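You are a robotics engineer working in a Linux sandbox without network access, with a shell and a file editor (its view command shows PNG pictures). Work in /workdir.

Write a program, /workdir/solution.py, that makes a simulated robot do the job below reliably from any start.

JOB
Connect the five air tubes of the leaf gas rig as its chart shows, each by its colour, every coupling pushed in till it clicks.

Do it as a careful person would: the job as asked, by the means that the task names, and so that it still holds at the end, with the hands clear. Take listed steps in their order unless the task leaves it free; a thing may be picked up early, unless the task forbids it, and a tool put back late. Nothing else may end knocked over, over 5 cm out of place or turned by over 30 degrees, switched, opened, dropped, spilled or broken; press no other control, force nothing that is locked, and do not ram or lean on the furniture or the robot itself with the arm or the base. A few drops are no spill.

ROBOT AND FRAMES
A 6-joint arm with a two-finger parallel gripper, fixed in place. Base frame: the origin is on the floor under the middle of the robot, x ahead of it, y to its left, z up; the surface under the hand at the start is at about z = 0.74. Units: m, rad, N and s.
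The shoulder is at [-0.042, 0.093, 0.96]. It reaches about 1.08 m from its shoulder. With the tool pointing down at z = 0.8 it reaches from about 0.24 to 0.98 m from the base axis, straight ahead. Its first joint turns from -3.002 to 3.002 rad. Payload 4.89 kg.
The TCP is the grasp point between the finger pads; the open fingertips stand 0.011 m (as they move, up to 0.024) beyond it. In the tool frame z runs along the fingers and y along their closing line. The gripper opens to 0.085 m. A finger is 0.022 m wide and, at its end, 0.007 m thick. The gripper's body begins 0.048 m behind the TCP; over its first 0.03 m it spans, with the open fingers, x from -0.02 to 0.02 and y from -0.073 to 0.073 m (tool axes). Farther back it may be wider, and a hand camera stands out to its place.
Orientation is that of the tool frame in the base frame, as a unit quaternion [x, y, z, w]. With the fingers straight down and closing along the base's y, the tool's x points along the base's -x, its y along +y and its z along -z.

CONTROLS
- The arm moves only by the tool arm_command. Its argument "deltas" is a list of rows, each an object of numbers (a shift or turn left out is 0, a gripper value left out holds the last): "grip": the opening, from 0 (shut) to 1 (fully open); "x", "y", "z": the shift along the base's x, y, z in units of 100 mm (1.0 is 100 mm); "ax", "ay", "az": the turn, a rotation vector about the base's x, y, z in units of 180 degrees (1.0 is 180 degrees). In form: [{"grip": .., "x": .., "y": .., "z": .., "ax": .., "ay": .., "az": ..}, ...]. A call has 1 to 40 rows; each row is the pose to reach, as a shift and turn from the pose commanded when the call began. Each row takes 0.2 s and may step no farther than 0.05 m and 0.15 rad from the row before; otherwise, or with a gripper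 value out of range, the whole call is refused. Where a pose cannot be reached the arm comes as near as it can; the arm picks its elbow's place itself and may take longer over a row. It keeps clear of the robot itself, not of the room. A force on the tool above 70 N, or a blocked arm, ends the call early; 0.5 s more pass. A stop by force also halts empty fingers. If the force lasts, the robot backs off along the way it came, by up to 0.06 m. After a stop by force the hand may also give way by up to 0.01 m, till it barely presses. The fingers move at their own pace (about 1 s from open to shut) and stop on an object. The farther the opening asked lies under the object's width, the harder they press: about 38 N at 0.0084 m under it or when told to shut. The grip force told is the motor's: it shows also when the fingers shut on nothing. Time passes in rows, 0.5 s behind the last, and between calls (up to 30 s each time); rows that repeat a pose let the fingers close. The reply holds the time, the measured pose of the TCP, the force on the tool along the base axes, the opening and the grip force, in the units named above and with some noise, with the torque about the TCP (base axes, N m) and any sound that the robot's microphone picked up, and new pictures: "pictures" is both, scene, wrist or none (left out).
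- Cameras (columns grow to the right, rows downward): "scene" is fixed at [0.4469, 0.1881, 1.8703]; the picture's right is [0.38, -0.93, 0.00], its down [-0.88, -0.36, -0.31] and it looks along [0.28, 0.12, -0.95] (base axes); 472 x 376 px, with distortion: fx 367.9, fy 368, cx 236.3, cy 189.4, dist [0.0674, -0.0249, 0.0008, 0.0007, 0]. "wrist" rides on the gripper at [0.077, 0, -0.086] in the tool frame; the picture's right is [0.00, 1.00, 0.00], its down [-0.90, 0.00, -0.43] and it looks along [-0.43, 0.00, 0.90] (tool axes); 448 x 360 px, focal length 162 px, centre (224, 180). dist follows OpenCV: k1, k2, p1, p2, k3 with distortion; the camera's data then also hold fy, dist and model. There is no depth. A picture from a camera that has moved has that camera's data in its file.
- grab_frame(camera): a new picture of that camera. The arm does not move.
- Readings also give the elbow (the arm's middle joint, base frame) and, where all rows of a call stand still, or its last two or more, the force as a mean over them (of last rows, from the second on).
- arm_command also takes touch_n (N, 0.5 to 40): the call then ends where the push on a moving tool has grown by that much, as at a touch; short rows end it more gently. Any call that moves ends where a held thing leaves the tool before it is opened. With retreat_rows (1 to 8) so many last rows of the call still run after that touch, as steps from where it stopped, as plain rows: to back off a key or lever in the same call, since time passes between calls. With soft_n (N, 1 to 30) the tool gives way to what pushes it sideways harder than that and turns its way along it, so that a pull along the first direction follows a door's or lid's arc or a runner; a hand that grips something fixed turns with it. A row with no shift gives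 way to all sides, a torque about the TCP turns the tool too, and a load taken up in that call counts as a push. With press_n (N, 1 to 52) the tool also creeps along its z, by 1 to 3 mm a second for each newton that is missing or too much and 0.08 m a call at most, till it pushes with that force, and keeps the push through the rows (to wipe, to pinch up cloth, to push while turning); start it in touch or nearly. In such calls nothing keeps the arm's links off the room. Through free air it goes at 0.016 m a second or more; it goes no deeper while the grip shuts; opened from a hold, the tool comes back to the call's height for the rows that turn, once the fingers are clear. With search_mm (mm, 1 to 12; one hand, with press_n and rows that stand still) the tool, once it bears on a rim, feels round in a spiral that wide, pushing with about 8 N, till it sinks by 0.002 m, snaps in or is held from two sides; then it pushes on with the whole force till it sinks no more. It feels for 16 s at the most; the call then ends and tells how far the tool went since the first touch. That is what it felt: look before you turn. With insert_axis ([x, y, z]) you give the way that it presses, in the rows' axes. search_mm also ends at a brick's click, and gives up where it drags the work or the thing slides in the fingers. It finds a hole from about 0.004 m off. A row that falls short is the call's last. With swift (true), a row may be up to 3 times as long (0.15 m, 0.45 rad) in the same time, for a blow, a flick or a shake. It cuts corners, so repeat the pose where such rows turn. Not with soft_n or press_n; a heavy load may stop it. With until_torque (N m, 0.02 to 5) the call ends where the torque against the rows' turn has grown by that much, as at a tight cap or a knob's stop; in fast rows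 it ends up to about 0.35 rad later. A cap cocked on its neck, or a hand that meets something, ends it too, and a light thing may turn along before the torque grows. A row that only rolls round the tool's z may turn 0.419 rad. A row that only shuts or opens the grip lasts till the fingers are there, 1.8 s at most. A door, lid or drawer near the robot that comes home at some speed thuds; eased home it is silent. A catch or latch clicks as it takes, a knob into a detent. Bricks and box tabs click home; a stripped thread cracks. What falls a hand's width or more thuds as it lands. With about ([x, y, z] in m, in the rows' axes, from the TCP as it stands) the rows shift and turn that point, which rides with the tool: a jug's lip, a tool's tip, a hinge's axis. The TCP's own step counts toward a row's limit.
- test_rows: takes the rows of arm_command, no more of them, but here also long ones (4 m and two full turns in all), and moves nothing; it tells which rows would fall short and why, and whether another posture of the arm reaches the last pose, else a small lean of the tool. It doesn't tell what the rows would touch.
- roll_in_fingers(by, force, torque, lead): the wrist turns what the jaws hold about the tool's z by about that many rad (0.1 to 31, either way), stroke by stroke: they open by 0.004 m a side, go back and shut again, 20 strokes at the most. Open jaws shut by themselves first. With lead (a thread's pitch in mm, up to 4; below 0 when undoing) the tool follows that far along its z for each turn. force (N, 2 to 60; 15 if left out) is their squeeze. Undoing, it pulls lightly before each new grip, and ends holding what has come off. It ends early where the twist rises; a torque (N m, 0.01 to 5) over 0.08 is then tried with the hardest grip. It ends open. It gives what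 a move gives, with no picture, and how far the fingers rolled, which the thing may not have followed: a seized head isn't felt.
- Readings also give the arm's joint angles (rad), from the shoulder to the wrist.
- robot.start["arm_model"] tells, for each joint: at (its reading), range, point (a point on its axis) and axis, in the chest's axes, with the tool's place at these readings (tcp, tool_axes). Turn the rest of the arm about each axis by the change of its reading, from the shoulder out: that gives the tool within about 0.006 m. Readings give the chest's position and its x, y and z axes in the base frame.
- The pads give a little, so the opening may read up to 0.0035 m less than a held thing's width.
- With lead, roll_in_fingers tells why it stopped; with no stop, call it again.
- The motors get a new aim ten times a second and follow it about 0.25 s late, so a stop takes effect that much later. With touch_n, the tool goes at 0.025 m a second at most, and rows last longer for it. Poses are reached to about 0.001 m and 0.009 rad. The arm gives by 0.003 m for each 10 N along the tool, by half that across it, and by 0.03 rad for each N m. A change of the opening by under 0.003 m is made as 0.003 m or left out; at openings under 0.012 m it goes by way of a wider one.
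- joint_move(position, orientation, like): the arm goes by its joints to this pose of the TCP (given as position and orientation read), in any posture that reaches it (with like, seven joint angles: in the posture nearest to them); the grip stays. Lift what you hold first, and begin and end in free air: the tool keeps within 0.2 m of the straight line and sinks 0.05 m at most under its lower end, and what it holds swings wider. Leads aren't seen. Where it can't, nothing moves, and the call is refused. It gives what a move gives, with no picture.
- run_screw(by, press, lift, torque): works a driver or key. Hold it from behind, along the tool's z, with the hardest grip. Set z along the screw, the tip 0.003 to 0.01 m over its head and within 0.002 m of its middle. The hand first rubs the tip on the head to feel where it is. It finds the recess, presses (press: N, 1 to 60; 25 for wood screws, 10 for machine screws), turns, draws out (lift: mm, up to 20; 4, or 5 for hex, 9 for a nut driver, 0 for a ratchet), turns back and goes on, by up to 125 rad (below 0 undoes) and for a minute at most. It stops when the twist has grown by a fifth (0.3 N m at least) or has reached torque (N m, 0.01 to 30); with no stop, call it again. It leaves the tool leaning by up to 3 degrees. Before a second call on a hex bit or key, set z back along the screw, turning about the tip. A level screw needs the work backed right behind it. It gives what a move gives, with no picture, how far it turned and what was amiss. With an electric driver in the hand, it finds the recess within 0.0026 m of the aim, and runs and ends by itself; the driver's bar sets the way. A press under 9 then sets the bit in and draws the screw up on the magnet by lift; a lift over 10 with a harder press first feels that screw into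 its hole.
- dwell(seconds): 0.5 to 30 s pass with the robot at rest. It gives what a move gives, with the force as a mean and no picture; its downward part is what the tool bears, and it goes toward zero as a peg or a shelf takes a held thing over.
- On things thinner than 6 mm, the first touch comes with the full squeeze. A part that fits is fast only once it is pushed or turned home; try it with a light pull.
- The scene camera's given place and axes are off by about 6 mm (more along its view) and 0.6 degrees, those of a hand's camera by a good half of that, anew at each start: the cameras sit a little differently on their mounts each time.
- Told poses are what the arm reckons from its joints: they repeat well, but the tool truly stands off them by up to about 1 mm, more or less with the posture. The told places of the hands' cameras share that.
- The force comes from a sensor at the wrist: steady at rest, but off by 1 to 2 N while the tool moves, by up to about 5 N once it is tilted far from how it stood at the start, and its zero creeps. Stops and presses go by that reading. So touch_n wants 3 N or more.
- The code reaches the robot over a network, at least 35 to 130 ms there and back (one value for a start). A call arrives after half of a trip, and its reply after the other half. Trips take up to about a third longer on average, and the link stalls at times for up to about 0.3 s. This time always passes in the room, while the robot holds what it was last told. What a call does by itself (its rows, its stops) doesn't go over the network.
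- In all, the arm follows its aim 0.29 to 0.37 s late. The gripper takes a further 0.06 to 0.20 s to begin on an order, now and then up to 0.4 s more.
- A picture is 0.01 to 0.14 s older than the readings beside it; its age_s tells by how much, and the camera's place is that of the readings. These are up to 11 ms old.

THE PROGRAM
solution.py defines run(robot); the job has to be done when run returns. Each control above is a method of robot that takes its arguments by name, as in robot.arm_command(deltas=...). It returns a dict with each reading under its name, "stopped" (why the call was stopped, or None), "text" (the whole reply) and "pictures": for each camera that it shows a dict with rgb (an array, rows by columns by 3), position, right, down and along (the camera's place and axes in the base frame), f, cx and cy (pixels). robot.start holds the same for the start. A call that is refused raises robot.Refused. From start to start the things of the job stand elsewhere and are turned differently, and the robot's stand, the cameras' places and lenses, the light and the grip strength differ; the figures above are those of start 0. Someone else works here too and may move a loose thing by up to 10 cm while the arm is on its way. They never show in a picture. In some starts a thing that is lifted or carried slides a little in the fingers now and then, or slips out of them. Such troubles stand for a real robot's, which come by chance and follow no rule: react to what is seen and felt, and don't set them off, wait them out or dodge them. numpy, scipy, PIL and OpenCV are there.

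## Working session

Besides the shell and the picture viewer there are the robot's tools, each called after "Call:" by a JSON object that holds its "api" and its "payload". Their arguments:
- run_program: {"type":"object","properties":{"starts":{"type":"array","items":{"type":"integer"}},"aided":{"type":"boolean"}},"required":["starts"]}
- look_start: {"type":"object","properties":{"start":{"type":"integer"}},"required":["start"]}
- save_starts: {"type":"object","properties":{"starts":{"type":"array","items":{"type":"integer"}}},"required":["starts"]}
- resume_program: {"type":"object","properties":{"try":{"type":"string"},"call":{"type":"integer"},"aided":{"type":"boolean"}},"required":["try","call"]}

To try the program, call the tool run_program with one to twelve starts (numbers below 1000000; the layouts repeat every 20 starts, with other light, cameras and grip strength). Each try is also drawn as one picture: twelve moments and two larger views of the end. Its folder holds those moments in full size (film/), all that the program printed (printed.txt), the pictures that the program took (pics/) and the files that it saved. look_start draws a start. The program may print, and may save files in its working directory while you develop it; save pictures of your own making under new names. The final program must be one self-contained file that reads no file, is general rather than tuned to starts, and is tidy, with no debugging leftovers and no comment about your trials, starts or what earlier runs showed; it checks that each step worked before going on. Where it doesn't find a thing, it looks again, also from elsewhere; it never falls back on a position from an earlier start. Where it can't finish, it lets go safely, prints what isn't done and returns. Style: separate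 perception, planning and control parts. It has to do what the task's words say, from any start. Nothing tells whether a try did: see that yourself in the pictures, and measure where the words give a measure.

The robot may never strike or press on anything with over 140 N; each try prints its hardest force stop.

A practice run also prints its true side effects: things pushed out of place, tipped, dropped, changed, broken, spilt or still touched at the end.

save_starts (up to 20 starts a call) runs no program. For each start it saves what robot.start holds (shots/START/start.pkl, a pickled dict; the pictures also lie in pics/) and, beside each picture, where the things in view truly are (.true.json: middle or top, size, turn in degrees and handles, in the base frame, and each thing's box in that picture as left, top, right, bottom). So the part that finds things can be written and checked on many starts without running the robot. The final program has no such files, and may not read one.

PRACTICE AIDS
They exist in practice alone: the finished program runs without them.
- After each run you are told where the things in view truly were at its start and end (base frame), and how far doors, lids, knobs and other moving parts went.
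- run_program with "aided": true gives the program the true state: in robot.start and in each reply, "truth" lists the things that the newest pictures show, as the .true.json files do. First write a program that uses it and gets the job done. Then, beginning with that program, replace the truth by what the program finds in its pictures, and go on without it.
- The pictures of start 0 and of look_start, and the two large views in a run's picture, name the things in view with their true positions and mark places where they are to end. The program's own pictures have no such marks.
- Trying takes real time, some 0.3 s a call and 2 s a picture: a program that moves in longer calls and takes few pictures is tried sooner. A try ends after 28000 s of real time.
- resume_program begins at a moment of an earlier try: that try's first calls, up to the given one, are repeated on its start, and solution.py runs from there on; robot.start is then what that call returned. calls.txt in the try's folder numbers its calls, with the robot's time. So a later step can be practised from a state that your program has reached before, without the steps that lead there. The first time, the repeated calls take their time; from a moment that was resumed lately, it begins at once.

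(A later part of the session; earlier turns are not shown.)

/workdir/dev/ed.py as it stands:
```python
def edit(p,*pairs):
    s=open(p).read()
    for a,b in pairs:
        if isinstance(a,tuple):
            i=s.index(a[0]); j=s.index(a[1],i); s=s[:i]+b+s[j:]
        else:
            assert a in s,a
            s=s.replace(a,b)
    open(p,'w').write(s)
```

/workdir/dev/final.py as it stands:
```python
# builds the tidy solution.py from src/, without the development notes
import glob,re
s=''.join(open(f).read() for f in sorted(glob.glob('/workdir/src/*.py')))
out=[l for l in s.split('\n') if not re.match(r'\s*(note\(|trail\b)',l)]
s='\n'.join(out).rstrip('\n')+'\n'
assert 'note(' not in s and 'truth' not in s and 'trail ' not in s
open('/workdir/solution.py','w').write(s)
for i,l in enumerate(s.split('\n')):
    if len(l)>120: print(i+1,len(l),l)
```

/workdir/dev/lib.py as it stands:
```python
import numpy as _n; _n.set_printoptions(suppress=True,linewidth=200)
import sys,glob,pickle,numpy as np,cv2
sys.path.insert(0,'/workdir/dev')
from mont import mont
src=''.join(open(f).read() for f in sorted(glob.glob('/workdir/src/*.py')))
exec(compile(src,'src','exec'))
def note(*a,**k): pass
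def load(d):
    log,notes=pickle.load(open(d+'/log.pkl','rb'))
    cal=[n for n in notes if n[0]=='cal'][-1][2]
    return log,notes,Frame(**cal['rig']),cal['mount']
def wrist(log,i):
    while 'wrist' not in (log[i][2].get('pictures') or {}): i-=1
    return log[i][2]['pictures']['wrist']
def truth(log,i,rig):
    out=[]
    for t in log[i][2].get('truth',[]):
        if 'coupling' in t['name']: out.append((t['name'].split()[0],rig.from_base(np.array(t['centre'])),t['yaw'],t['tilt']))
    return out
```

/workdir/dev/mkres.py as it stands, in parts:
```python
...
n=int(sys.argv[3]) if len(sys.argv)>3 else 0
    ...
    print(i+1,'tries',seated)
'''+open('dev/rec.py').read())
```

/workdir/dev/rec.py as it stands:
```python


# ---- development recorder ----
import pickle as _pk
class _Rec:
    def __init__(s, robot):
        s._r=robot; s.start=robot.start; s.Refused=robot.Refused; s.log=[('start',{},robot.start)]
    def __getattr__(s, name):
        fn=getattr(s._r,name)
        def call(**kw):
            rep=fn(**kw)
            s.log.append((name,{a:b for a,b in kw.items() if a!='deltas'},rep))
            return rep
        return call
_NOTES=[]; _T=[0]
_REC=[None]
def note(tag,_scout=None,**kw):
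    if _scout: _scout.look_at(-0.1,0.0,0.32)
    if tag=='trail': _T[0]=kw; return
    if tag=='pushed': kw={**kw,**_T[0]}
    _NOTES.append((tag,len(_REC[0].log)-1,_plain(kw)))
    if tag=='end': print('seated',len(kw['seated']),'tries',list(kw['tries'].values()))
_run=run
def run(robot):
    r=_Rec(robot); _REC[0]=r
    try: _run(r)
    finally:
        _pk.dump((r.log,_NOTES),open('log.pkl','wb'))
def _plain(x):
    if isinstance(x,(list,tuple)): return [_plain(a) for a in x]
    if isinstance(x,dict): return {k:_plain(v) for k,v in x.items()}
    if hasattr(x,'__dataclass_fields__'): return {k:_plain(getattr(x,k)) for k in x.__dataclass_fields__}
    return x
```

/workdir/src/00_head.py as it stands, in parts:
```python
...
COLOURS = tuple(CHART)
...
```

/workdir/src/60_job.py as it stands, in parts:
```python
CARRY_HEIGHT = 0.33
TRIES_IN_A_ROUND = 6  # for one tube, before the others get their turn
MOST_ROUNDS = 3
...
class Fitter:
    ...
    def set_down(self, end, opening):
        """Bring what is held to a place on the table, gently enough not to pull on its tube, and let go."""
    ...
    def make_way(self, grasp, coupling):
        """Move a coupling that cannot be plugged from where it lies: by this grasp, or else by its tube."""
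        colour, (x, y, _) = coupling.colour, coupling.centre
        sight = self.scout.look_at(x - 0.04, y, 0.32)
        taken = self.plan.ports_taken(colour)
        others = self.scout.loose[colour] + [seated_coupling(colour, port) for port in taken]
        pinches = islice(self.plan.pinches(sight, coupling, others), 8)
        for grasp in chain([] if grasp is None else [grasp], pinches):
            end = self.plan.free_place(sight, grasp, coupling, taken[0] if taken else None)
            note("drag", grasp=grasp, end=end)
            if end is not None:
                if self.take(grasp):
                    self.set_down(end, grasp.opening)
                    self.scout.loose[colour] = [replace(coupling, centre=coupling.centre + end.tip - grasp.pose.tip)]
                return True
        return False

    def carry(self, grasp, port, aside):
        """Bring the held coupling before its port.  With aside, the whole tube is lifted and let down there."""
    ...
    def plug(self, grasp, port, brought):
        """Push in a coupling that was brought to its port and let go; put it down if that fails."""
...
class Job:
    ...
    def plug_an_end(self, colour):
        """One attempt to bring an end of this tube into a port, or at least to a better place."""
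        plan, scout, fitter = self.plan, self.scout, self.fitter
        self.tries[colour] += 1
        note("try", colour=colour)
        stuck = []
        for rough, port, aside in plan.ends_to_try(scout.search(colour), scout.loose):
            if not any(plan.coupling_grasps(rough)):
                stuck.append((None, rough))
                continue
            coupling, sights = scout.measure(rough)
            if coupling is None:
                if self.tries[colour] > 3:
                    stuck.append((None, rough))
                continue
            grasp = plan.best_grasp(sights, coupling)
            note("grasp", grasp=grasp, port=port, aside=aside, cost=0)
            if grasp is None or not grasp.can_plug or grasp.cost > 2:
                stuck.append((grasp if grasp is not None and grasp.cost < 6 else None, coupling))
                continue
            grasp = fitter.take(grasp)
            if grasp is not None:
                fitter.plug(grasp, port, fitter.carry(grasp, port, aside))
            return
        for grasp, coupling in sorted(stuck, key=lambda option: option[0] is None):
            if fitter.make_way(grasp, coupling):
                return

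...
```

View /workdir/v/a.png

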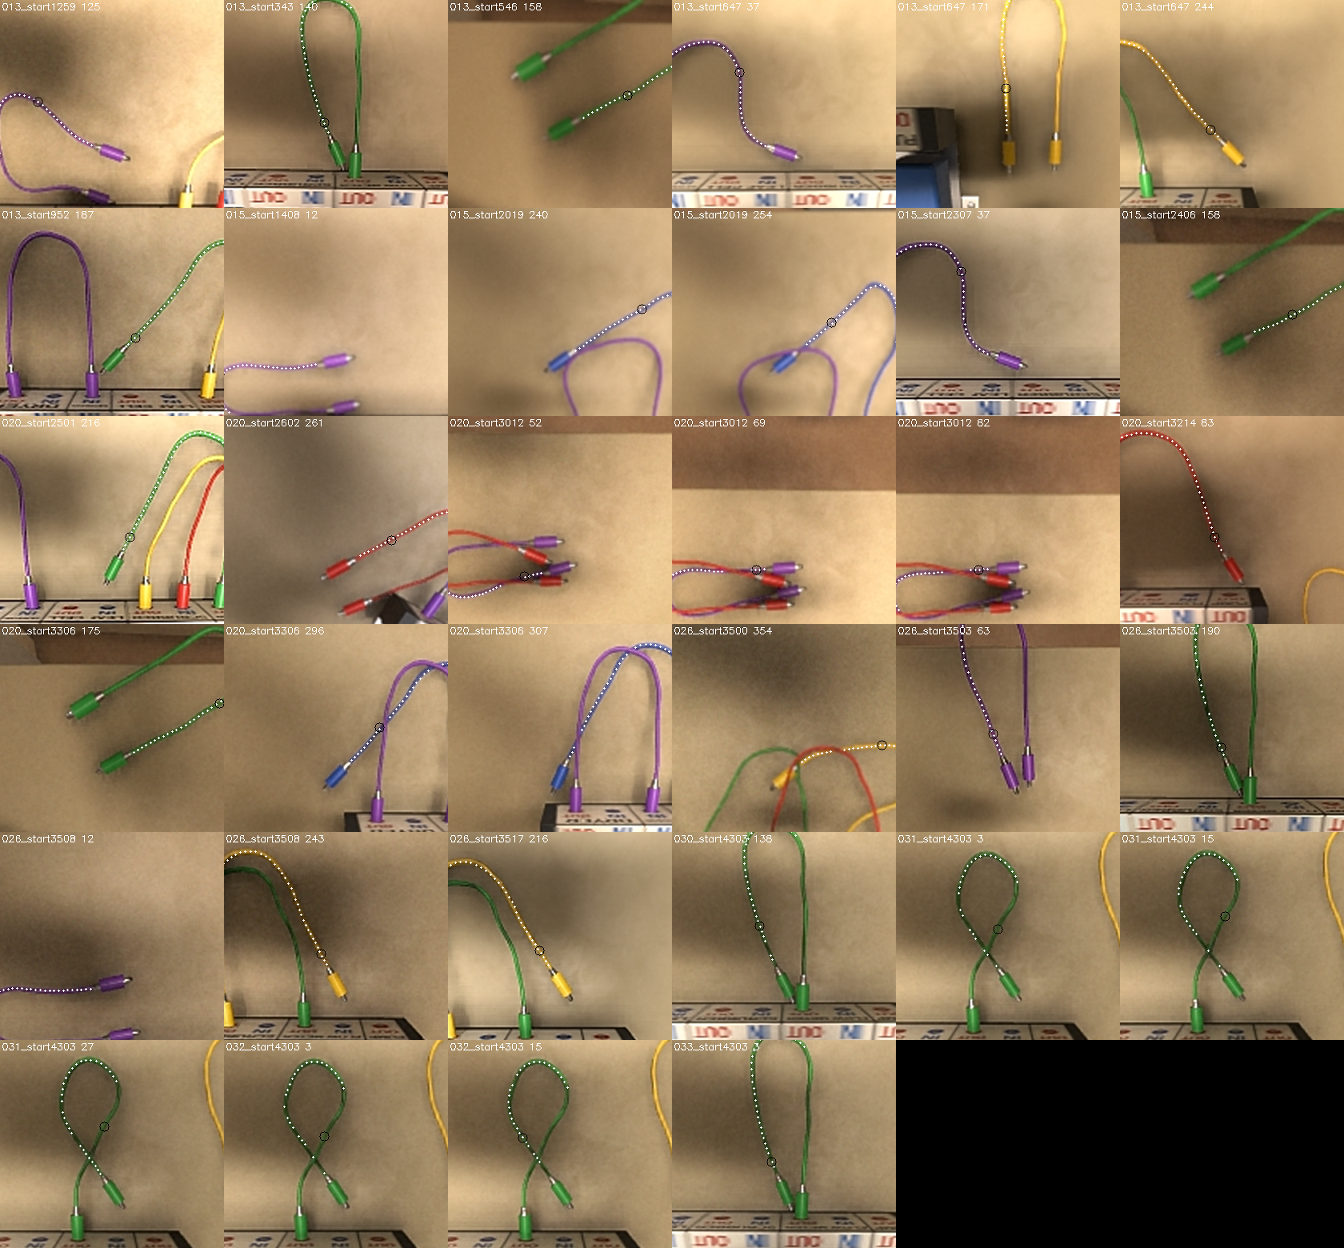

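```bash
cd /workdir && cat > /tmp/e8.py <<'EOF'
import sys; sys.path.insert(0,'dev')
from ed import edit
edit('src/60_job.py',
 ('''                    self.set_down(end, grasp.opening)
''','''                    self.set_down(end, grasp.opening)
                    self.plan.failed_grasps.append(grasp)  # counts only if the tube springs back to this place
'''),
 ('''                fitter.plug(grasp, port, fitter.carry(grasp, port, aside))
            return
''','''                fitter.plug(grasp, port, fitter.carry(grasp, port, aside))
            if port in plan.seated:
                self.tries[colour] = 0
            return
'''),
 ('TRIES_IN_A_ROUND = 6  # for one tube, before the others get their turn','TRIES_IN_A_ROUND = 7  # for one end, before the other tubes get their turn'))
edit('dev/rec.py',("list(kw['tries'].values())","[sum(n[0]=='try' and n[2]['colour']==c for n in _NOTES) for c in COLOURS]"))
EOF
python3 /tmp/e8.py; python3 dev/mkres.py 030_start4303 "0 1 2 3 4 6 7 8 9" 0
```

```text
(no output)
```

Call:
{"api": "resume_program", "payload": {"try": "029_start4303", "call": 491, "aided": true}}

```text
start 4303: the program ran to its end; ended at 2441 s after 388 calls; force stops 0; side effects: none; picture: runs/034_start4303/film.png
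truly, at the start (base frame, m): red tube middle [0.975, 0.212, 0.743]; red coupling middle [0.96, 0.306, 0.746], turned -7.0 degrees; red coupling middle [1.013, 0.299, 0.746], turned -7.0 degrees; yellow tube middle [0.397, 0.573, 0.743]; yellow coupling middle [0.402, 0.667, 0.746], turned -20.0 degrees; yellow coupling middle [0.453, 0.649, 0.746], turned -20.0 degrees; green tube middle [1.002, 0.192, 0.745]; green coupling middle [1.056, 0.267, 0.747], turned -57.0 degrees; green coupling middle [1.095, 0.226, 0.746], turned -54.0 degrees; blue tube middle [0.362, 0.668, 0.743]; blue coupling middle [0.366, 0.763, 0.746], turned -18.0 degrees; blue coupling middle [0.417, 0.745, 0.746], turned -18.0 degrees; purple tube middle [0.709, 0.322, 0.743]; purple coupling middle [0.615, 0.333, 0.746], turned 67.0 degrees; purple coupling middle [0.636, 0.382, 0.746], turned 67.0 degrees
truly, at the end (base frame, m): red tube middle [0.544, 0.486, 0.767]; red coupling middle [0.632, 0.51, 0.78], turned -45.0 degrees; red coupling middle [0.543, 0.598, 0.781], turned -48.0 degrees; yellow tube middle [0.554, 0.469, 0.766]; yellow coupling middle [0.574, 0.567, 0.78], turned -40.0 degrees; yellow coupling middle [0.662, 0.479, 0.78], turned -45.0 degrees; green tube middle [0.599, 0.471, 0.78]; green coupling middle [0.602, 0.54, 0.779], turned -48.0 degrees; green coupling middle [0.692, 0.45, 0.78], turned -47.0 degrees; blue tube middle [0.689, 0.328, 0.763]; blue coupling middle [0.722, 0.42, 0.78], turned -45.0 degrees; blue coupling middle [0.781, 0.361, 0.78], turned -45.0 degrees; purple tube middle [0.72, 0.299, 0.761]; purple coupling middle [0.751, 0.391, 0.78], turned -45.0 degrees; purple coupling middle [0.811, 0.331, 0.78], turned -45.0 degrees; tube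 chart middle [0.897, 0.661, 0.873], turned -39.0 degrees
seated 10 tries [14, 0, 9, 0, 0]
```

```bash
cd /workdir && python3 dev/story.py "034*" | cut -c1-420
```

```text
 |3 survey {'red': 0, 'yellow': 0, 'green': 1, 'blue': 0, 'purple': 0}
[3] == green |7 measure n2 [-0.059  0.144  0.007] h22 p-6 err[-0.2  0.4 -1.1] dh0 tp0 |7 grasp tilt16 o0.03 cost7.8 port5 asideNone c0.0 |8 drag pinch [-0.115  0.122  0.   ] h22 c0.8 -> [-0.17   0.217  0.   ] h0 |13 take short0.0 w2.3 True
[18] == green |21 SEARCH2 n1 |24 measure n3 [-0.059  0.14   0.008] h21 p-4 err[-0.8  0.3  0.3] dh-0 tp3 |24 grasp tilt12 o0.03 cost8.2 port5 asideNone c0.0 |25 drag pinch [-0.101  0.124  0.   ] h21 c2.0 -> [-0.156  0.22   0.   ] h-0 |30 take short0.7 w2.3 True
[35] == green |39 measure n3 [-0.062  0.143  0.007] h23 p-1 err[-0.4  0.4 -0.8] dh0 tp2 |39 grasp tilt16 o0.03 cost7.8 port5 asideNone c0.0 |40 drag pinch [-0.118  0.122  0.   ] h15 c6.3 -> [-0.173  0.217  0.   ] h-8 |45 take short0.3 w2.3 True
[50] == green |54 measure n3 [-0.059  0.132  0.007] h14 p-3 err[-0.6  0.7 -1.3] dh1 tp1 |54 grasp tilt16 o0.03 cost0.8 port5 asideNone c0.0 |57 take short9.5 w30.4 False
[59] == green |63 measure n3 [-0.056  0.133  0.008] h14 p-1 err[-0.6  1.2 -0.3] dh0 tp2 |63 grasp tilt24 o0.022 cost9.3 port5 asideNone c0.0 |64 drag pinch [-0.1    0.122  0.   ] h14 c6.8 -> [-0.155  0.217  0.   ] h-0 |69 take short0.0 w2.3 True
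[74] == green |77 SEARCH2 n1 |80 measure n3 [-0.062  0.141  0.008] h17 p-3 err[-0.5  1.  -0. ] dh1 tp4 |80 grasp tilt24 o0.022 cost9.5 port5 asideNone c0.0 |81 drag pinch [-0.131  0.186  0.   ] h-6 c6.6 -> [-0.131  0.296  0.   ] h-23 |86 take short0.0 w2.0 True
[91] == green |95 measure n2 [-0.063  0.141  0.008] h11 p-6 err[-0.5  0.5 -0.5] dh1 tp3 |95 grasp tilt24 o0.03 cost8.7 port5 asideNone c0.0 |96 drag pinch [-0.167  0.157  0.   ] h-82 c10.7 -> [-0.167  0.267  0.   ] h-93 |101 take short0.3 w3.1 True
[106] == green |109 SEARCH2 n1 |112 measure n2 [-0.065  0.14   0.009] h-14 p-6 err[0.4 1.6 0.4] dh-2 tp4 |112 grasp tilt10 o0.03 cost7.3 port5 asideNone c0.0 |113 drag pinch [-0.152  0.16   0.   ] h-30 c3.6 -> [-0.187  0.221  0.   ] h-15 |118 take short0.0 w3.1 True
[123] == green |126 SEARCH2 n1 |129 measure n2 [-0.076  0.183  0.008] h1 p1 err[-0.3  0.8 -0.5] dh-0 tp2 |129 grasp tilt16 o0.03 cost1.8 port5 asideNone c0.0 |134 take short0.0 w12.9 True |136 !! heard pop |145 snap -8.6:3 -7.5:6 -6.7:9 -5.8:10 -5.1:13 -4.1:17 -0.1:11 g[-0.5  2. ] |153 c0.00 |153 p0:None |153 c1.00 |153 p3:1.6 |153 c1.00 |153 p1:1.0 |153 c1.00 |153 p4:1.0 |153 c1.00 |153 p2:1.8 |153 c0.97 |153 p6:0.9
[189] == red |198 measure n3 NONE [-0.1   -0.099  0.006] h-114 p-0 |199 drag pinch [-0.084 -0.043  0.   ] h73 c10.2 -> [-0.179 -0.098  0.   ] h73 |202 take short4.4 w13.7 False
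[204] == red |208 measure n3 [-0.043  0.053  0.008] h-148 p22 err[-0.7  1.5 -5. ] dh-172 tp29 |208 grasp None port0 asideNone c0.0
[210] == red |212 drag pinch [-0.082 -0.012  0.   ] h79 c14.8 -> [-0.177 -0.067  0.   ] h79 |215 take short4.6 w13.3 False
[217] == red |222 measure n3 [-0.036  0.057  0.01 ] h31 p-22 err[ 1.8  1.5 -2. ] dh12 tp27 |222 grasp None port0 asideNone c0.0 |223 drag pinch [-0.083 -0.025  0.004] h73 c3.7 -> [-0.178 -0.08   0.004] h73 |228 take short0.6 w3.1 True
[233] == red |235 drag pinch [-0.11  -0.023  0.   ] h54 c2.9 -> [-0.171  0.012  0.   ] h54 |240 take short0.0 w0.0 False
[242] == red |244 drag pinch [-0.091 -0.033  0.   ] h74 c5.3 -> [-0.151  0.002  0.   ] h74 |249 take short3.4 w2.7 True
[254] == red |258 measure n3 [-0.043  0.034  0.014] h7 p-32 err[-0.1  0.4 -0. ] dh9 tp34 |258 grasp None port0 asideNone c0.0 |259 drag pinch [-0.123 -0.03   0.   ] h59 c3.1 -> [-0.158 -0.09   0.   ] h53 |264 take short0.0 w2.7 True
[269] == red |270 !! heard pop, thud |273 measure n3 [-0.106  0.014  0.007] h-6 p0 err[-0.5  0.8 -1.4] dh-0 tp0 |273 grasp tilt16 o0.022 cost2.8 port0 asideNone c0.0 |274 drag coupling [-0.109  0.014  0.004] h-6 c2.8 -> [-0.109 -0.026  0.004] h-6 |279 take short0.0 w12.9 True |288 c0.00 |288 p3:None |288 c1.00 |288 p1:0.8 |288 c1.00 |288 p4:1.0 |288 c0.95 |288 p6:1.1 |288 c0.96 |288 p8:1.0 |288 c1.00 |288 p7:-0.2 |28
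[292] == red |296 measure n3 [-0.106 -0.024  0.007] h-21 p1 err[ 0.1  0.9 -0.2] dh-0 tp0 |296 grasp tilt16 o0.03 cost0.8 port3 aside0.12 c0.0 |301 take short0.0 w12.9 True |313 snap -8.9:4 -7.7:6 -6.3:8 -5.7:11 -5.1:15 -0.7:10 g[-1.   2.4]
[316] == red |318 drag pinch [-0.153  0.034  0.   ] h62 c8.9 -> [-0.213  0.069  0.   ] h62 |323 take short0.0 w0.0 False
[325] == red |327 SEARCH1 n1 |328 drag pinch [-0.151  0.02   0.   ] h60 c4.7 -> [-0.212  0.055  0.   ] h60 |333 take short0.0 w0.0 False
[335] == red |337 SEARCH1 n1 |338 drag pinch [-0.113  0.097  0.   ] h62 c4.7 -> [-0.174  0.132  0.   ] h62 |343 take short0.0 w2.0 True
[348] == red |350 drag pinch [-0.114  0.099  0.   ] h64 c8.2 -> [-0.174  0.134  0.   ] h64 |355 take short0.0 w2.0 True
[359] == red |363 measure n3 [-0.107  0.181  0.007] h40 p-2 err[-0.6  0.1 -1.2] dh3 tp2 |363 grasp tilt16 o0.03 cost0.0 port0 asideNone c0.0 |368 take short0.0 w12.9 True |379 snap -8.3:2 -7.6:5 -6.5:7 -5.5:9 -4.5:13 -3.9:17 -0.1:11 g[-0.3  2.4] |387 c1.00 |387 p1:1.1 |387 c0.97 |387 p4:0.9 |387 c0.98 |387 p6:0.9 |387 c0.99 |387 p8:0.8 |387 c1.00 |387 p7:-0.6 |387 c1.00 |387 p9:-0.1 |387 c1.00 |387 p5:0.6 |387 c1.00 
```

```bash
cd /workdir && python3 dev/final.py && wc solution.py && ls src dev && python3 -m py_compile solution.py && cp solution.py /tmp/sol_final_a.py
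```

```text
 1375  8138 70007 solution.py
dev:
base0.py
build.sh
collect.py
ds.py
e1.py
ed.py
ends.py
fault.py
final.py
lands.py
lands2.py
layouts.py
lib.py
m1.py
missed.py
mkexp.py
mkres.py
mont.py
moved.py
p1.py
pics.py
pushes.py
rec.py
seq.py
spots.py
story.py
t1.py
t2.py
t3.py
t4.py
t5.py
t6.py
t7.py
t8.py
traces.py
tx.py

src:
00_head.py
10_panel.py
20_tubes.py
30_kin.py
40_plan.py
50_hand.py
55_eye.py
60_job.py
```

```bash
cd /workdir && sed -n 1,420p solution.py
```

```text
"""Connect the five air tubes of the leaf gas rig.

Perception finds the port panel, calibrates the wrist camera on its rings and measures
the couplings and tubes.  Planning chooses views and grasps that the arm can reach and
that keep clear of the rig.  Control picks each coupling up and pushes it in till it clicks.

Places are in the rig's frame unless named otherwise: its origin is on the table under the
middle of the panel's face, x points into the panel, y to the left and z up.
"""
from dataclasses import dataclass, replace
from itertools import chain, combinations, islice, product

import cv2
import numpy as np
from scipy import ndimage
from scipy.optimize import least_squares
from scipy.spatial.transform import Rotation

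# The rig: its ports from left to right, and what its chart says.
PORTS = ("PUMP OUT", "FLOW METER IN", "FLOW METER OUT", "SCRUBBER IN", "SCRUBBER OUT",
         "LEAF CELL IN", "LEAF CELL OUT", "SENSOR IN", "DRYER IN", "DRYER OUT")
CHART = {"red": ("PUMP OUT", "SCRUBBER IN"),
         "yellow": ("SCRUBBER OUT", "FLOW METER IN"),
         "green": ("FLOW METER OUT", "LEAF CELL IN"),
         "blue": ("LEAF CELL OUT", "DRYER IN"),
         "purple": ("DRYER OUT", "SENSOR IN")}
COLOURS = tuple(CHART)
PORTS_OF = {colour: sorted(PORTS.index(name) for name in ends) for colour, ends in CHART.items()}
RED_RING = np.array([name.endswith("OUT") for name in PORTS])

TABLE_Z = 0.74
PORT_PITCH = 0.042
PORT_HEIGHT = 0.040
RING_RADIUS = 0.009
PORT_PLACES = np.array([[0.0, (4.5 - k) * PORT_PITCH, PORT_HEIGHT] for k in range(len(PORTS))])
# Boxes (lower and upper corner) round the panel, the low devices and the columns behind it.
RIG_BOXES = np.array([[[0.0, -0.224, 0.0], [0.032, 0.224, 0.090]],
                      [[0.032, -0.224, 0.0], [0.135, 0.224, 0.075]],
                      [[0.050, -0.190, 0.0], [0.125, 0.190, 0.145]]])
# More that the hand keeps off: the rig's feet, and wherever the chart may stand.
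NEAR_BOXES = np.array([[[0.095, -0.250, 0.0], [0.120, 0.250, 0.008]],
                       [[0.160, -0.270, 0.0], [0.450, 0.270, 0.300]]])
SAFE_HEIGHT = 0.30  # above all that stands on the table

# A coupling: steel nozzle, coloured sleeve, steel ferrule.
SLEEVE_RADIUS = 0.0065
SLEEVE_LENGTH = 0.025
NOZZLE_LENGTH = 0.0095
FERRULE_LENGTH = 0.009
STEEL_RADIUS = 0.0045
TUBE_RADIUS = 0.002
LOOP_HEIGHT = 0.18  # no plugged tube reaches this high, even if it stands up
MOST_GAP = 0.0015  # between the panel and the sleeve of a coupling that has clicked

# The hand, in the tool's frame.
MAX_OPENING = 0.085
OPEN = 0.03
FINGER_REACH = 0.024
FINGER_HALF_WIDTH = 0.011
CAMERA_IN_TOOL = np.array([0.077, 0.0, -0.086])
FINGER_ROW = 193  # the fingers show in the wrist camera's picture from this row on

UP = np.array([0.0, 0.0, 1.0])


def turn_about(axis, angle):
    return Rotation.from_rotvec(np.asarray(axis, float) * angle).as_matrix()


def level(heading):
    """The level unit vector with this heading."""
    return np.array([np.cos(heading), np.sin(heading), 0.0])


def left_of(heading):
    return level(heading + np.pi / 2)


def wrap(angle):
    return (angle + np.pi) % (2 * np.pi) - np.pi


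@dataclass(frozen=True)
class Frame:
    """An upright frame, given in the robot's base frame."""
    origin: np.ndarray
    yaw: float

    @property
    def axes(self):
        return turn_about(UP, self.yaw)

    def to_base(self, points):
        return points @ self.axes.T + self.origin

    def from_base(self, points):
        return (points - self.origin) @ self.axes


BASE = Frame(np.zeros(3), 0.0)


@dataclass(frozen=True)
class Pose:
    """A pose of the hand: where its shut fingertips are, and how it is turned.

    The fingers close across the heading, with the camera behind them.  Tilt swings the
    fingertips forward from straight down, and roll swings them to the left.
    """
    tip: np.ndarray
    heading: float = 0.0
    tilt: float = 0.0
    roll: float = 0.0

    @property
    def axes(self):
        turn = Rotation.from_euler("ZXY", [self.heading, self.roll, -self.tilt])
        return turn.as_matrix() @ np.diag([-1.0, 1.0, -1.0])

    @property
    def tcp(self):
        return self.tip - FINGER_REACH * self.axes[:, 2]

    @property
    def camera(self):
        return self.tcp + self.axes @ CAMERA_IN_TOOL

    def shifted(self, shift):
        return replace(self, tip=self.tip + shift)

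    def at_height(self, height):
        return replace(self, tip=np.array([self.tip[0], self.tip[1], height]))

    def towards(self, other, part):
        mine = np.r_[self.tip, self.heading, self.tilt, self.roll]
        mixed = mine + part * (np.r_[other.tip, other.heading, other.tilt, other.roll] - mine)
        return Pose(mixed[:3], *mixed[3:])

    @staticmethod
    def of_tool(tcp, axes):
        heading, roll, pitch = Rotation.from_matrix(axes @ np.diag([-1.0, 1.0, -1.0])).as_euler("ZXY")
        return Pose(tcp + FINGER_REACH * axes[:, 2], heading, -pitch, roll)


# ======================================================================================
# Perception: cameras and the panel
# ======================================================================================

class View:
    """A picture with its camera, placed in a frame.

    The mount is the camera's shift and turn from its told place, in its own axes.
    """

    def __init__(self, picture, frame=BASE, mount=np.zeros(6)):
        self.rgb = np.ascontiguousarray(picture["rgb"])
        told = np.array([picture["right"], picture["down"], picture["along"]], float).T
        self.position = frame.from_base(np.asarray(picture["position"]) + told @ mount[:3])
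        self.axes = frame.axes.T @ told @ turn_about(mount[3:], 1.0)
        self.focal = np.array([picture["f"], picture.get("fy", picture["f"])])
        self.centre = np.array([picture["cx"], picture["cy"]]) - 0.5
        self.distortion = picture.get("dist")

    def project(self, points):
        local = (points - self.position) @ self.axes
        flat = local[..., :2] / np.maximum(local[..., 2:], 1e-3)
        if self.distortion is not None:
            k1, k2, p1, p2, k3 = (list(self.distortion) + [0.0])[:5]
            x, y = np.moveaxis(np.clip(flat, -1.2, 1.2), -1, 0)
            r2 = x * x + y * y
            gain = 1 + r2 * (k1 + r2 * (k2 + r2 * k3))
            flat = np.stack([x * gain + 2 * p1 * x * y + p2 * (r2 + 2 * x * x),
                             y * gain + p1 * (r2 + 2 * y * y) + 2 * p2 * x * y], -1)
        return np.where(local[..., 2:] > 1e-3, flat * self.focal + self.centre, -1e4)

    def sample(self, image, points):
        """The image's values where the points are seen; zero outside it."""
        pixels = self.project(points).astype(np.float32).reshape(-1, 2)
        rows = np.resize(pixels, (len(pixels) // 512 + 1, 512, 2))
        values = cv2.remap(image, rows, None, cv2.INTER_LINEAR).reshape((-1,) + image.shape[2:])
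        return values[:len(pixels)].reshape(points.shape[:-1] + image.shape[2:])

    def sees(self, points, border=1):
        """Whether a wrist picture shows the points, hidden by neither the fingers nor the rig."""
        pixels = self.project(points)
        seen = ((pixels > border) & (pixels < np.array([self.rgb.shape[1] - 1, FINGER_ROW]) - border)).all(-1)
        way = points - self.position + 1e-9
        for low, high in RIG_BOXES:
            a, b = (low - self.position) / way, (high - self.position) / way
            enters, leaves = np.minimum(a, b).max(-1), np.maximum(a, b).min(-1)
            seen = seen & ~((enters < leaves) & (enters < 1) & (leaves > 0))
        return seen


def grid(xs, ys, zs):
    """All points with these coordinates; axes of length one are dropped."""
    return np.squeeze(np.stack(np.meshgrid(xs, ys, zs, indexing="ij"), -1))


def red_minus_blue(rgb):
    """Near +1 on small red marks and near -1 on small blue ones."""
    log = np.log(cv2.GaussianBlur(rgb.astype(np.float32), (0, 0), 0.6) + 20)

    def stands_out(channel, full):
        ground = cv2.medianBlur(np.clip(channel * 100 + 128, 0, 255).astype(np.uint8), 21)
        return np.clip((channel - (ground.astype(np.float32) - 128) / 100) / full, 0, 1)

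    return stands_out(log[..., 0] - log[..., 1], 0.25) - stands_out(log[..., 2] - log[..., 0], 0.35)


def spot_panel(picture, near=None):
    """Look for the row of red and blue rings.  Gives a score up to 1 and the rig's rough frame."""
    step, margin = 0.005, 40
    middle, span = (np.zeros(3), 1.2) if near is None else (near.origin, 0.35)
    xs, ys = (np.arange(c - span, c + span, step) for c in middle[:2])
    view = View(picture)
    marks = view.sample(red_minus_blue(view.rgb), grid(xs, ys, TABLE_Z + PORT_HEIGHT))
    marks = cv2.GaussianBlur(marks, (0, 0), 0.8) / 0.4
    votes = {red: np.pad(np.where(m > 0, np.tanh(m), m), margin)
             for red, m in ((True, marks), (False, -marks))}
    yaws = np.radians(np.arange(0, 360, 1.5))
    if near is not None:
        yaws = near.yaw + np.radians(np.arange(-15, 15, 0.5))
    best = (-np.inf, None)
    for yaw in yaws:
        sums = {True: 0.0, False: 0.0}
        cells = np.round(PORT_PLACES @ turn_about(UP, yaw).T / step).astype(int) + margin
        for (i, j, _), red in zip(cells, RED_RING):
            sums[red] = sums[red] + votes[red][i:i + len(xs), j:j + len(ys)]
        score = (np.minimum(sums[True], sums[False]) + (sums[True] + sums[False]) / 4) / 7.5
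        i, j = np.unravel_index(score.argmax(), score.shape)
        if score[i, j] > best[0]:
            best = (score[i, j], Frame(np.array([xs[i], ys[j], TABLE_Z]), wrap(yaw)))
    return best


def find_rings(view, slack):
    """Pixels of the ring centres, by port number, up to slack from where the view expects them."""
    step, half = 0.0005, 23
    radius = np.hypot(*np.mgrid[-half:half + 1, -half:half + 1]) * step
    template = np.clip((radius - RING_RADIUS) / 0.002 + 0.5, 0, 1).astype(np.float32)
    reach = int(slack / step) + 8
    offsets = np.arange(-half - reach, half + reach + 1) * step
    grey = view.rgb.astype(np.float32) @ np.float32([0.3, 0.6, 0.1])
    patches = [view.sample(grey, grid(0.0, y + offsets, z + offsets)) for _, y, z in PORT_PLACES]
    matches = np.array([cv2.matchTemplate(p, template, cv2.TM_CCOEFF_NORMED) for p in patches])
    together = (np.clip(matches, 0, 1) ** 4).sum(0)[7:-7, 7:-7]
    ci, cj = np.unravel_index(together.argmax(), together.shape)
    found = {}
    for port, match in enumerate(matches):
        window = match[ci + 1:ci + 14, cj + 1:cj + 14]
        i, j = np.add(np.unravel_index(window.argmax(), window.shape), (ci + 1, cj + 1))
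        if match[i, j] < 0.8 or match[i, j] < match[i - 1:i + 2, j - 1:j + 2].max():
            continue
        fine = [(a - c) / (2 * (a - 2 * b + c) - 1e-9)
                for a, b, c in (match[i - 1:i + 2, j], match[i, j - 1:j + 2])]
        offset = (np.array([i, j]) + fine - reach) * step
        found[port] = view.project(PORT_PLACES[port] + np.r_[0.0, offset])
    return found


def fit_panel(sightings, rig, mount):
    """Fit the rig's frame and the wrist camera's mount to rings seen in several pictures.

    Gives the frame, the mount and the median misfit in pixels.
    """
    def misfit(x):
        frame = Frame(x[:3], x[3])
        return np.concatenate([
            (View(picture, frame, x[4:]).project(PORT_PLACES[list(rings)]) - list(rings.values())).ravel()
            for picture, rings in sightings])

    def cost(x):
        priors = np.r_[(x[2] - TABLE_Z) / 0.003, x[4:7] / 0.004, x[7:] / 0.007]
        return np.r_[misfit(x) / 0.25, priors]

    x = least_squares(cost, np.r_[rig.origin, rig.yaw, mount], loss="soft_l1", x_scale=0.01).x
    return Frame(x[:3], x[3]), x[4:], np.median(np.abs(misfit(x)))


# ======================================================================================
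# Perception: tubes and couplings
# ======================================================================================

# Each tube's colour, less grey, when the table's colour is taken for grey.
TINTS = np.float32([[0.79, -0.41, -0.38], [0.38, 0.26, -0.64], [-0.38, 0.43, -0.05],
                    [-0.55, -0.24, 0.79], [-0.10, -0.39, 0.49]])
# How much of each tint steel, white or shade may show without being that colour.
FALSE_TINT = np.float32([0.18, 0.24, 0.20, 0.38, 0.20])


@dataclass(frozen=True)
class Coupling:
    """The middle of a coupling's sleeve, and the way that its nozzle points."""
    colour: str
    centre: np.ndarray
    heading: float = 0.0
    pitch: float = 0.0

    @property
    def axes(self):
        """Columns: along the nozzle, to its left, and upward."""
        return Rotation.from_euler("ZY", [self.heading, -self.pitch]).as_matrix()

    @property
    def axis(self):
        return self.axes[:, 0]

    @property
    def sticks_in_panel(self):
        nozzle = self.centre + (SLEEVE_LENGTH / 2 + NOZZLE_LENGTH) * self.axis
        return bool(nozzle[0] > 0 and np.linalg.norm(nozzle - PORT_PLACES, axis=1).min() < 0.015)

    def reversed(self):
        return replace(self, heading=wrap(self.heading + np.pi), pitch=-self.pitch)


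def seated_coupling(colour, port):
    return Coupling(colour, PORT_PLACES[port] - [SLEEVE_LENGTH / 2, 0, 0])


def gap_to_panel(coupling):
    return -coupling.centre[0] - SLEEVE_LENGTH / 2


def table_colour(view):
    """The table's usual colour in front of the panel."""
    colours = view.sample(view.rgb, grid(np.arange(-0.2, -0.02, 0.005), np.arange(-0.2, 0.2, 0.005), 0.0))
    colours = colours[colours.min(-1) > 20].astype(np.float32)
    return np.median(colours / colours.mean(-1, keepdims=True), axis=0)


def tint_of(rgb, ground):
    ratio = rgb / ground * ground.mean(-1, keepdims=True)
    brightness = ratio.mean(-1, keepdims=True)
    return (ratio - brightness) / (brightness + 4)


def paled_yellow(rgb, table):
    """Near 1 where a bright yellow shows as lemon, with its red no stronger than its green."""
    def lemon(red, green, blue):
        return (green - blue - 1.5 * np.abs(red - green)) / (green + 4)

    excess = lemon(*np.moveaxis(rgb, -1, 0)) - max(lemon(*(200 * table)), 0)
    return np.clip((excess - 0.08) / 0.2, 0, 1) * np.clip((rgb[..., 1] - 180) / 30, 0, 1)


class Sight(View):
    """A wrist picture sorted into the table and the five colours.

    By colour, solid is near 1 on the sleeves, and trace is so on the thin tubes as well.
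    """

    def __init__(self, picture, rig, mount, table):
        super().__init__(picture, rig, mount)
        rgb = cv2.GaussianBlur(self.rgb.astype(np.float32), (0, 0), 0.6)
        red, green, blue = np.moveaxis(rgb, -1, 0)
        paled = paled_yellow(rgb, table)
        red[...] = np.where(red > 248, np.maximum(red, 1.75 * green - 0.75 * blue), red)  # red is burnt out first
        slack = np.interp(green, [40, 80], [0.22, 0.13])  # the table is of a warmer colour in deep shade
        self.table = np.float32((np.linalg.norm(tint_of(rgb, table), axis=-1) < slack) & (green > 20) & (paled < 0.2))
        tint = tint_of(rgb, cv2.GaussianBlur(rgb * self.table[..., None], (0, 0), 8) + table)
        strengths = np.linalg.norm(TINTS, axis=1)
        along = tint @ (TINTS.T / strengths)
        fits = along >= np.maximum(along.max(-1), 0.9 * np.linalg.norm(tint, axis=-1))[..., None]
        self.solid, self.trace = {}, {}
        for k, colour in enumerate(COLOURS):
            share = along[..., k] / strengths[k] * fits[..., k]
            if colour == "yellow":  # it pales in bright light, and the table yellows in shade
                share = np.maximum(share * np.interp(green, [70, 170, 215, 245], [0.7, 1.0, 1.35, 2.0]), paled)
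                share = share.astype(np.float32)
            self.solid[colour] = np.clip((share - FALSE_TINT[k]) / 0.45, 0, 1)
            ridge = cv2.morphologyEx(share, cv2.MORPH_TOPHAT, np.ones((9, 9))) / 0.25 - 0.4
            peak = cv2.dilate(share, np.ones((5, 5))) + 1e-6
            core = np.clip(4 * share / peak - 2, 0, 1)
            self.trace[colour] = np.clip(np.maximum(ridge, self.solid[colour]), 0, 1) * core

    def outline(self, coupling, span=(-SLEEVE_LENGTH / 2, SLEEVE_LENGTH / 2), radius=SLEEVE_RADIUS):
        """The outline of a coupling's sleeve, or of another cylinder on its axis."""
        angles = np.linspace(0, 2 * np.pi, 20, endpoint=False)
        rims = [np.c_[along + 0 * angles, radius * np.cos(angles), radius * np.sin(angles)] for along in span]
        corners = self.project(coupling.centre + np.concatenate(rims) @ coupling.axes.T)
        return corners[cv2.convexHull(corners.astype(np.float32), returnPoints=False)[:, 0]]

    def patch(self, coupling):
        """The pixels in and round a sleeve, its colour there, and how far nothing else covers them."""
        outline, size = self.outline(coupling), (self.rgb.shape[1], FINGER_ROW)
        low = np.clip(outline.min(0) - 5, 0, size).astype(int)
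        high = np.clip(outline.max(0) + 6, low, np.minimum(low + 100, size)).astype(int)
        pixels = np.mgrid[low[0]:high[0], low[1]:high[1]].reshape(2, -1).T
        pixels = pixels[outside_by(outline, pixels) < 4]
        at = pixels[:, 1], pixels[:, 0]
        others = np.max([self.solid[colour] for colour in COLOURS if colour != coupling.colour], axis=0)
        free = 1 - cv2.dilate(others, np.ones((3, 3)))[at]
        towards = (self.position - coupling.centre) / np.linalg.norm(self.position - coupling.centre)
        for end in (-1, 1):
            if end * towards @ coupling.axis > 0.1:
                steel = self.outline(coupling, end * (SLEEVE_LENGTH / 2 + np.array([0, FERRULE_LENGTH])), STEEL_RADIUS)
                free *= outside_by(steel, pixels) > 2
        return pixels, self.solid[coupling.colour][at], free

    def trace_without(self, coupling):
        """The traces, with this coupling rubbed out."""
        keep = np.ones(self.rgb.shape[:2], np.float32)
        cv2.fillConvexPoly(keep, np.round(self.outline(coupling, (-0.018, 0.018))).astype(np.int32), 0)
        return {**self.trace, coupling.colour: self.trace[coupling.colour] * cv2.erode(keep, np.ones((7, 7)))}


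def outside_by(outline, pixels):
    """How far the pixels lie outside a convex outline; below zero inside."""
    edges = np.roll(outline, -1, axis=0) - outline
    normals = edges[:, ::-1] * [1, -1] / (np.linalg.norm(edges, axis=1, keepdims=True) + 1e-9)
    return (pixels @ normals.T - (normals * outline).sum(1)).max(1)


def agreed(sights, images, points, least_seen=1):
    """The least value that the points have in the images of the sights that see them."""
    seen = np.array([sight.sees(points) for sight in sights])
    values = np.array([sight.sample(image, points) for sight, image in zip(sights, images)])
    return np.where(seen, values, 1).min(0) * (seen.sum(0) >= least_seen)
```

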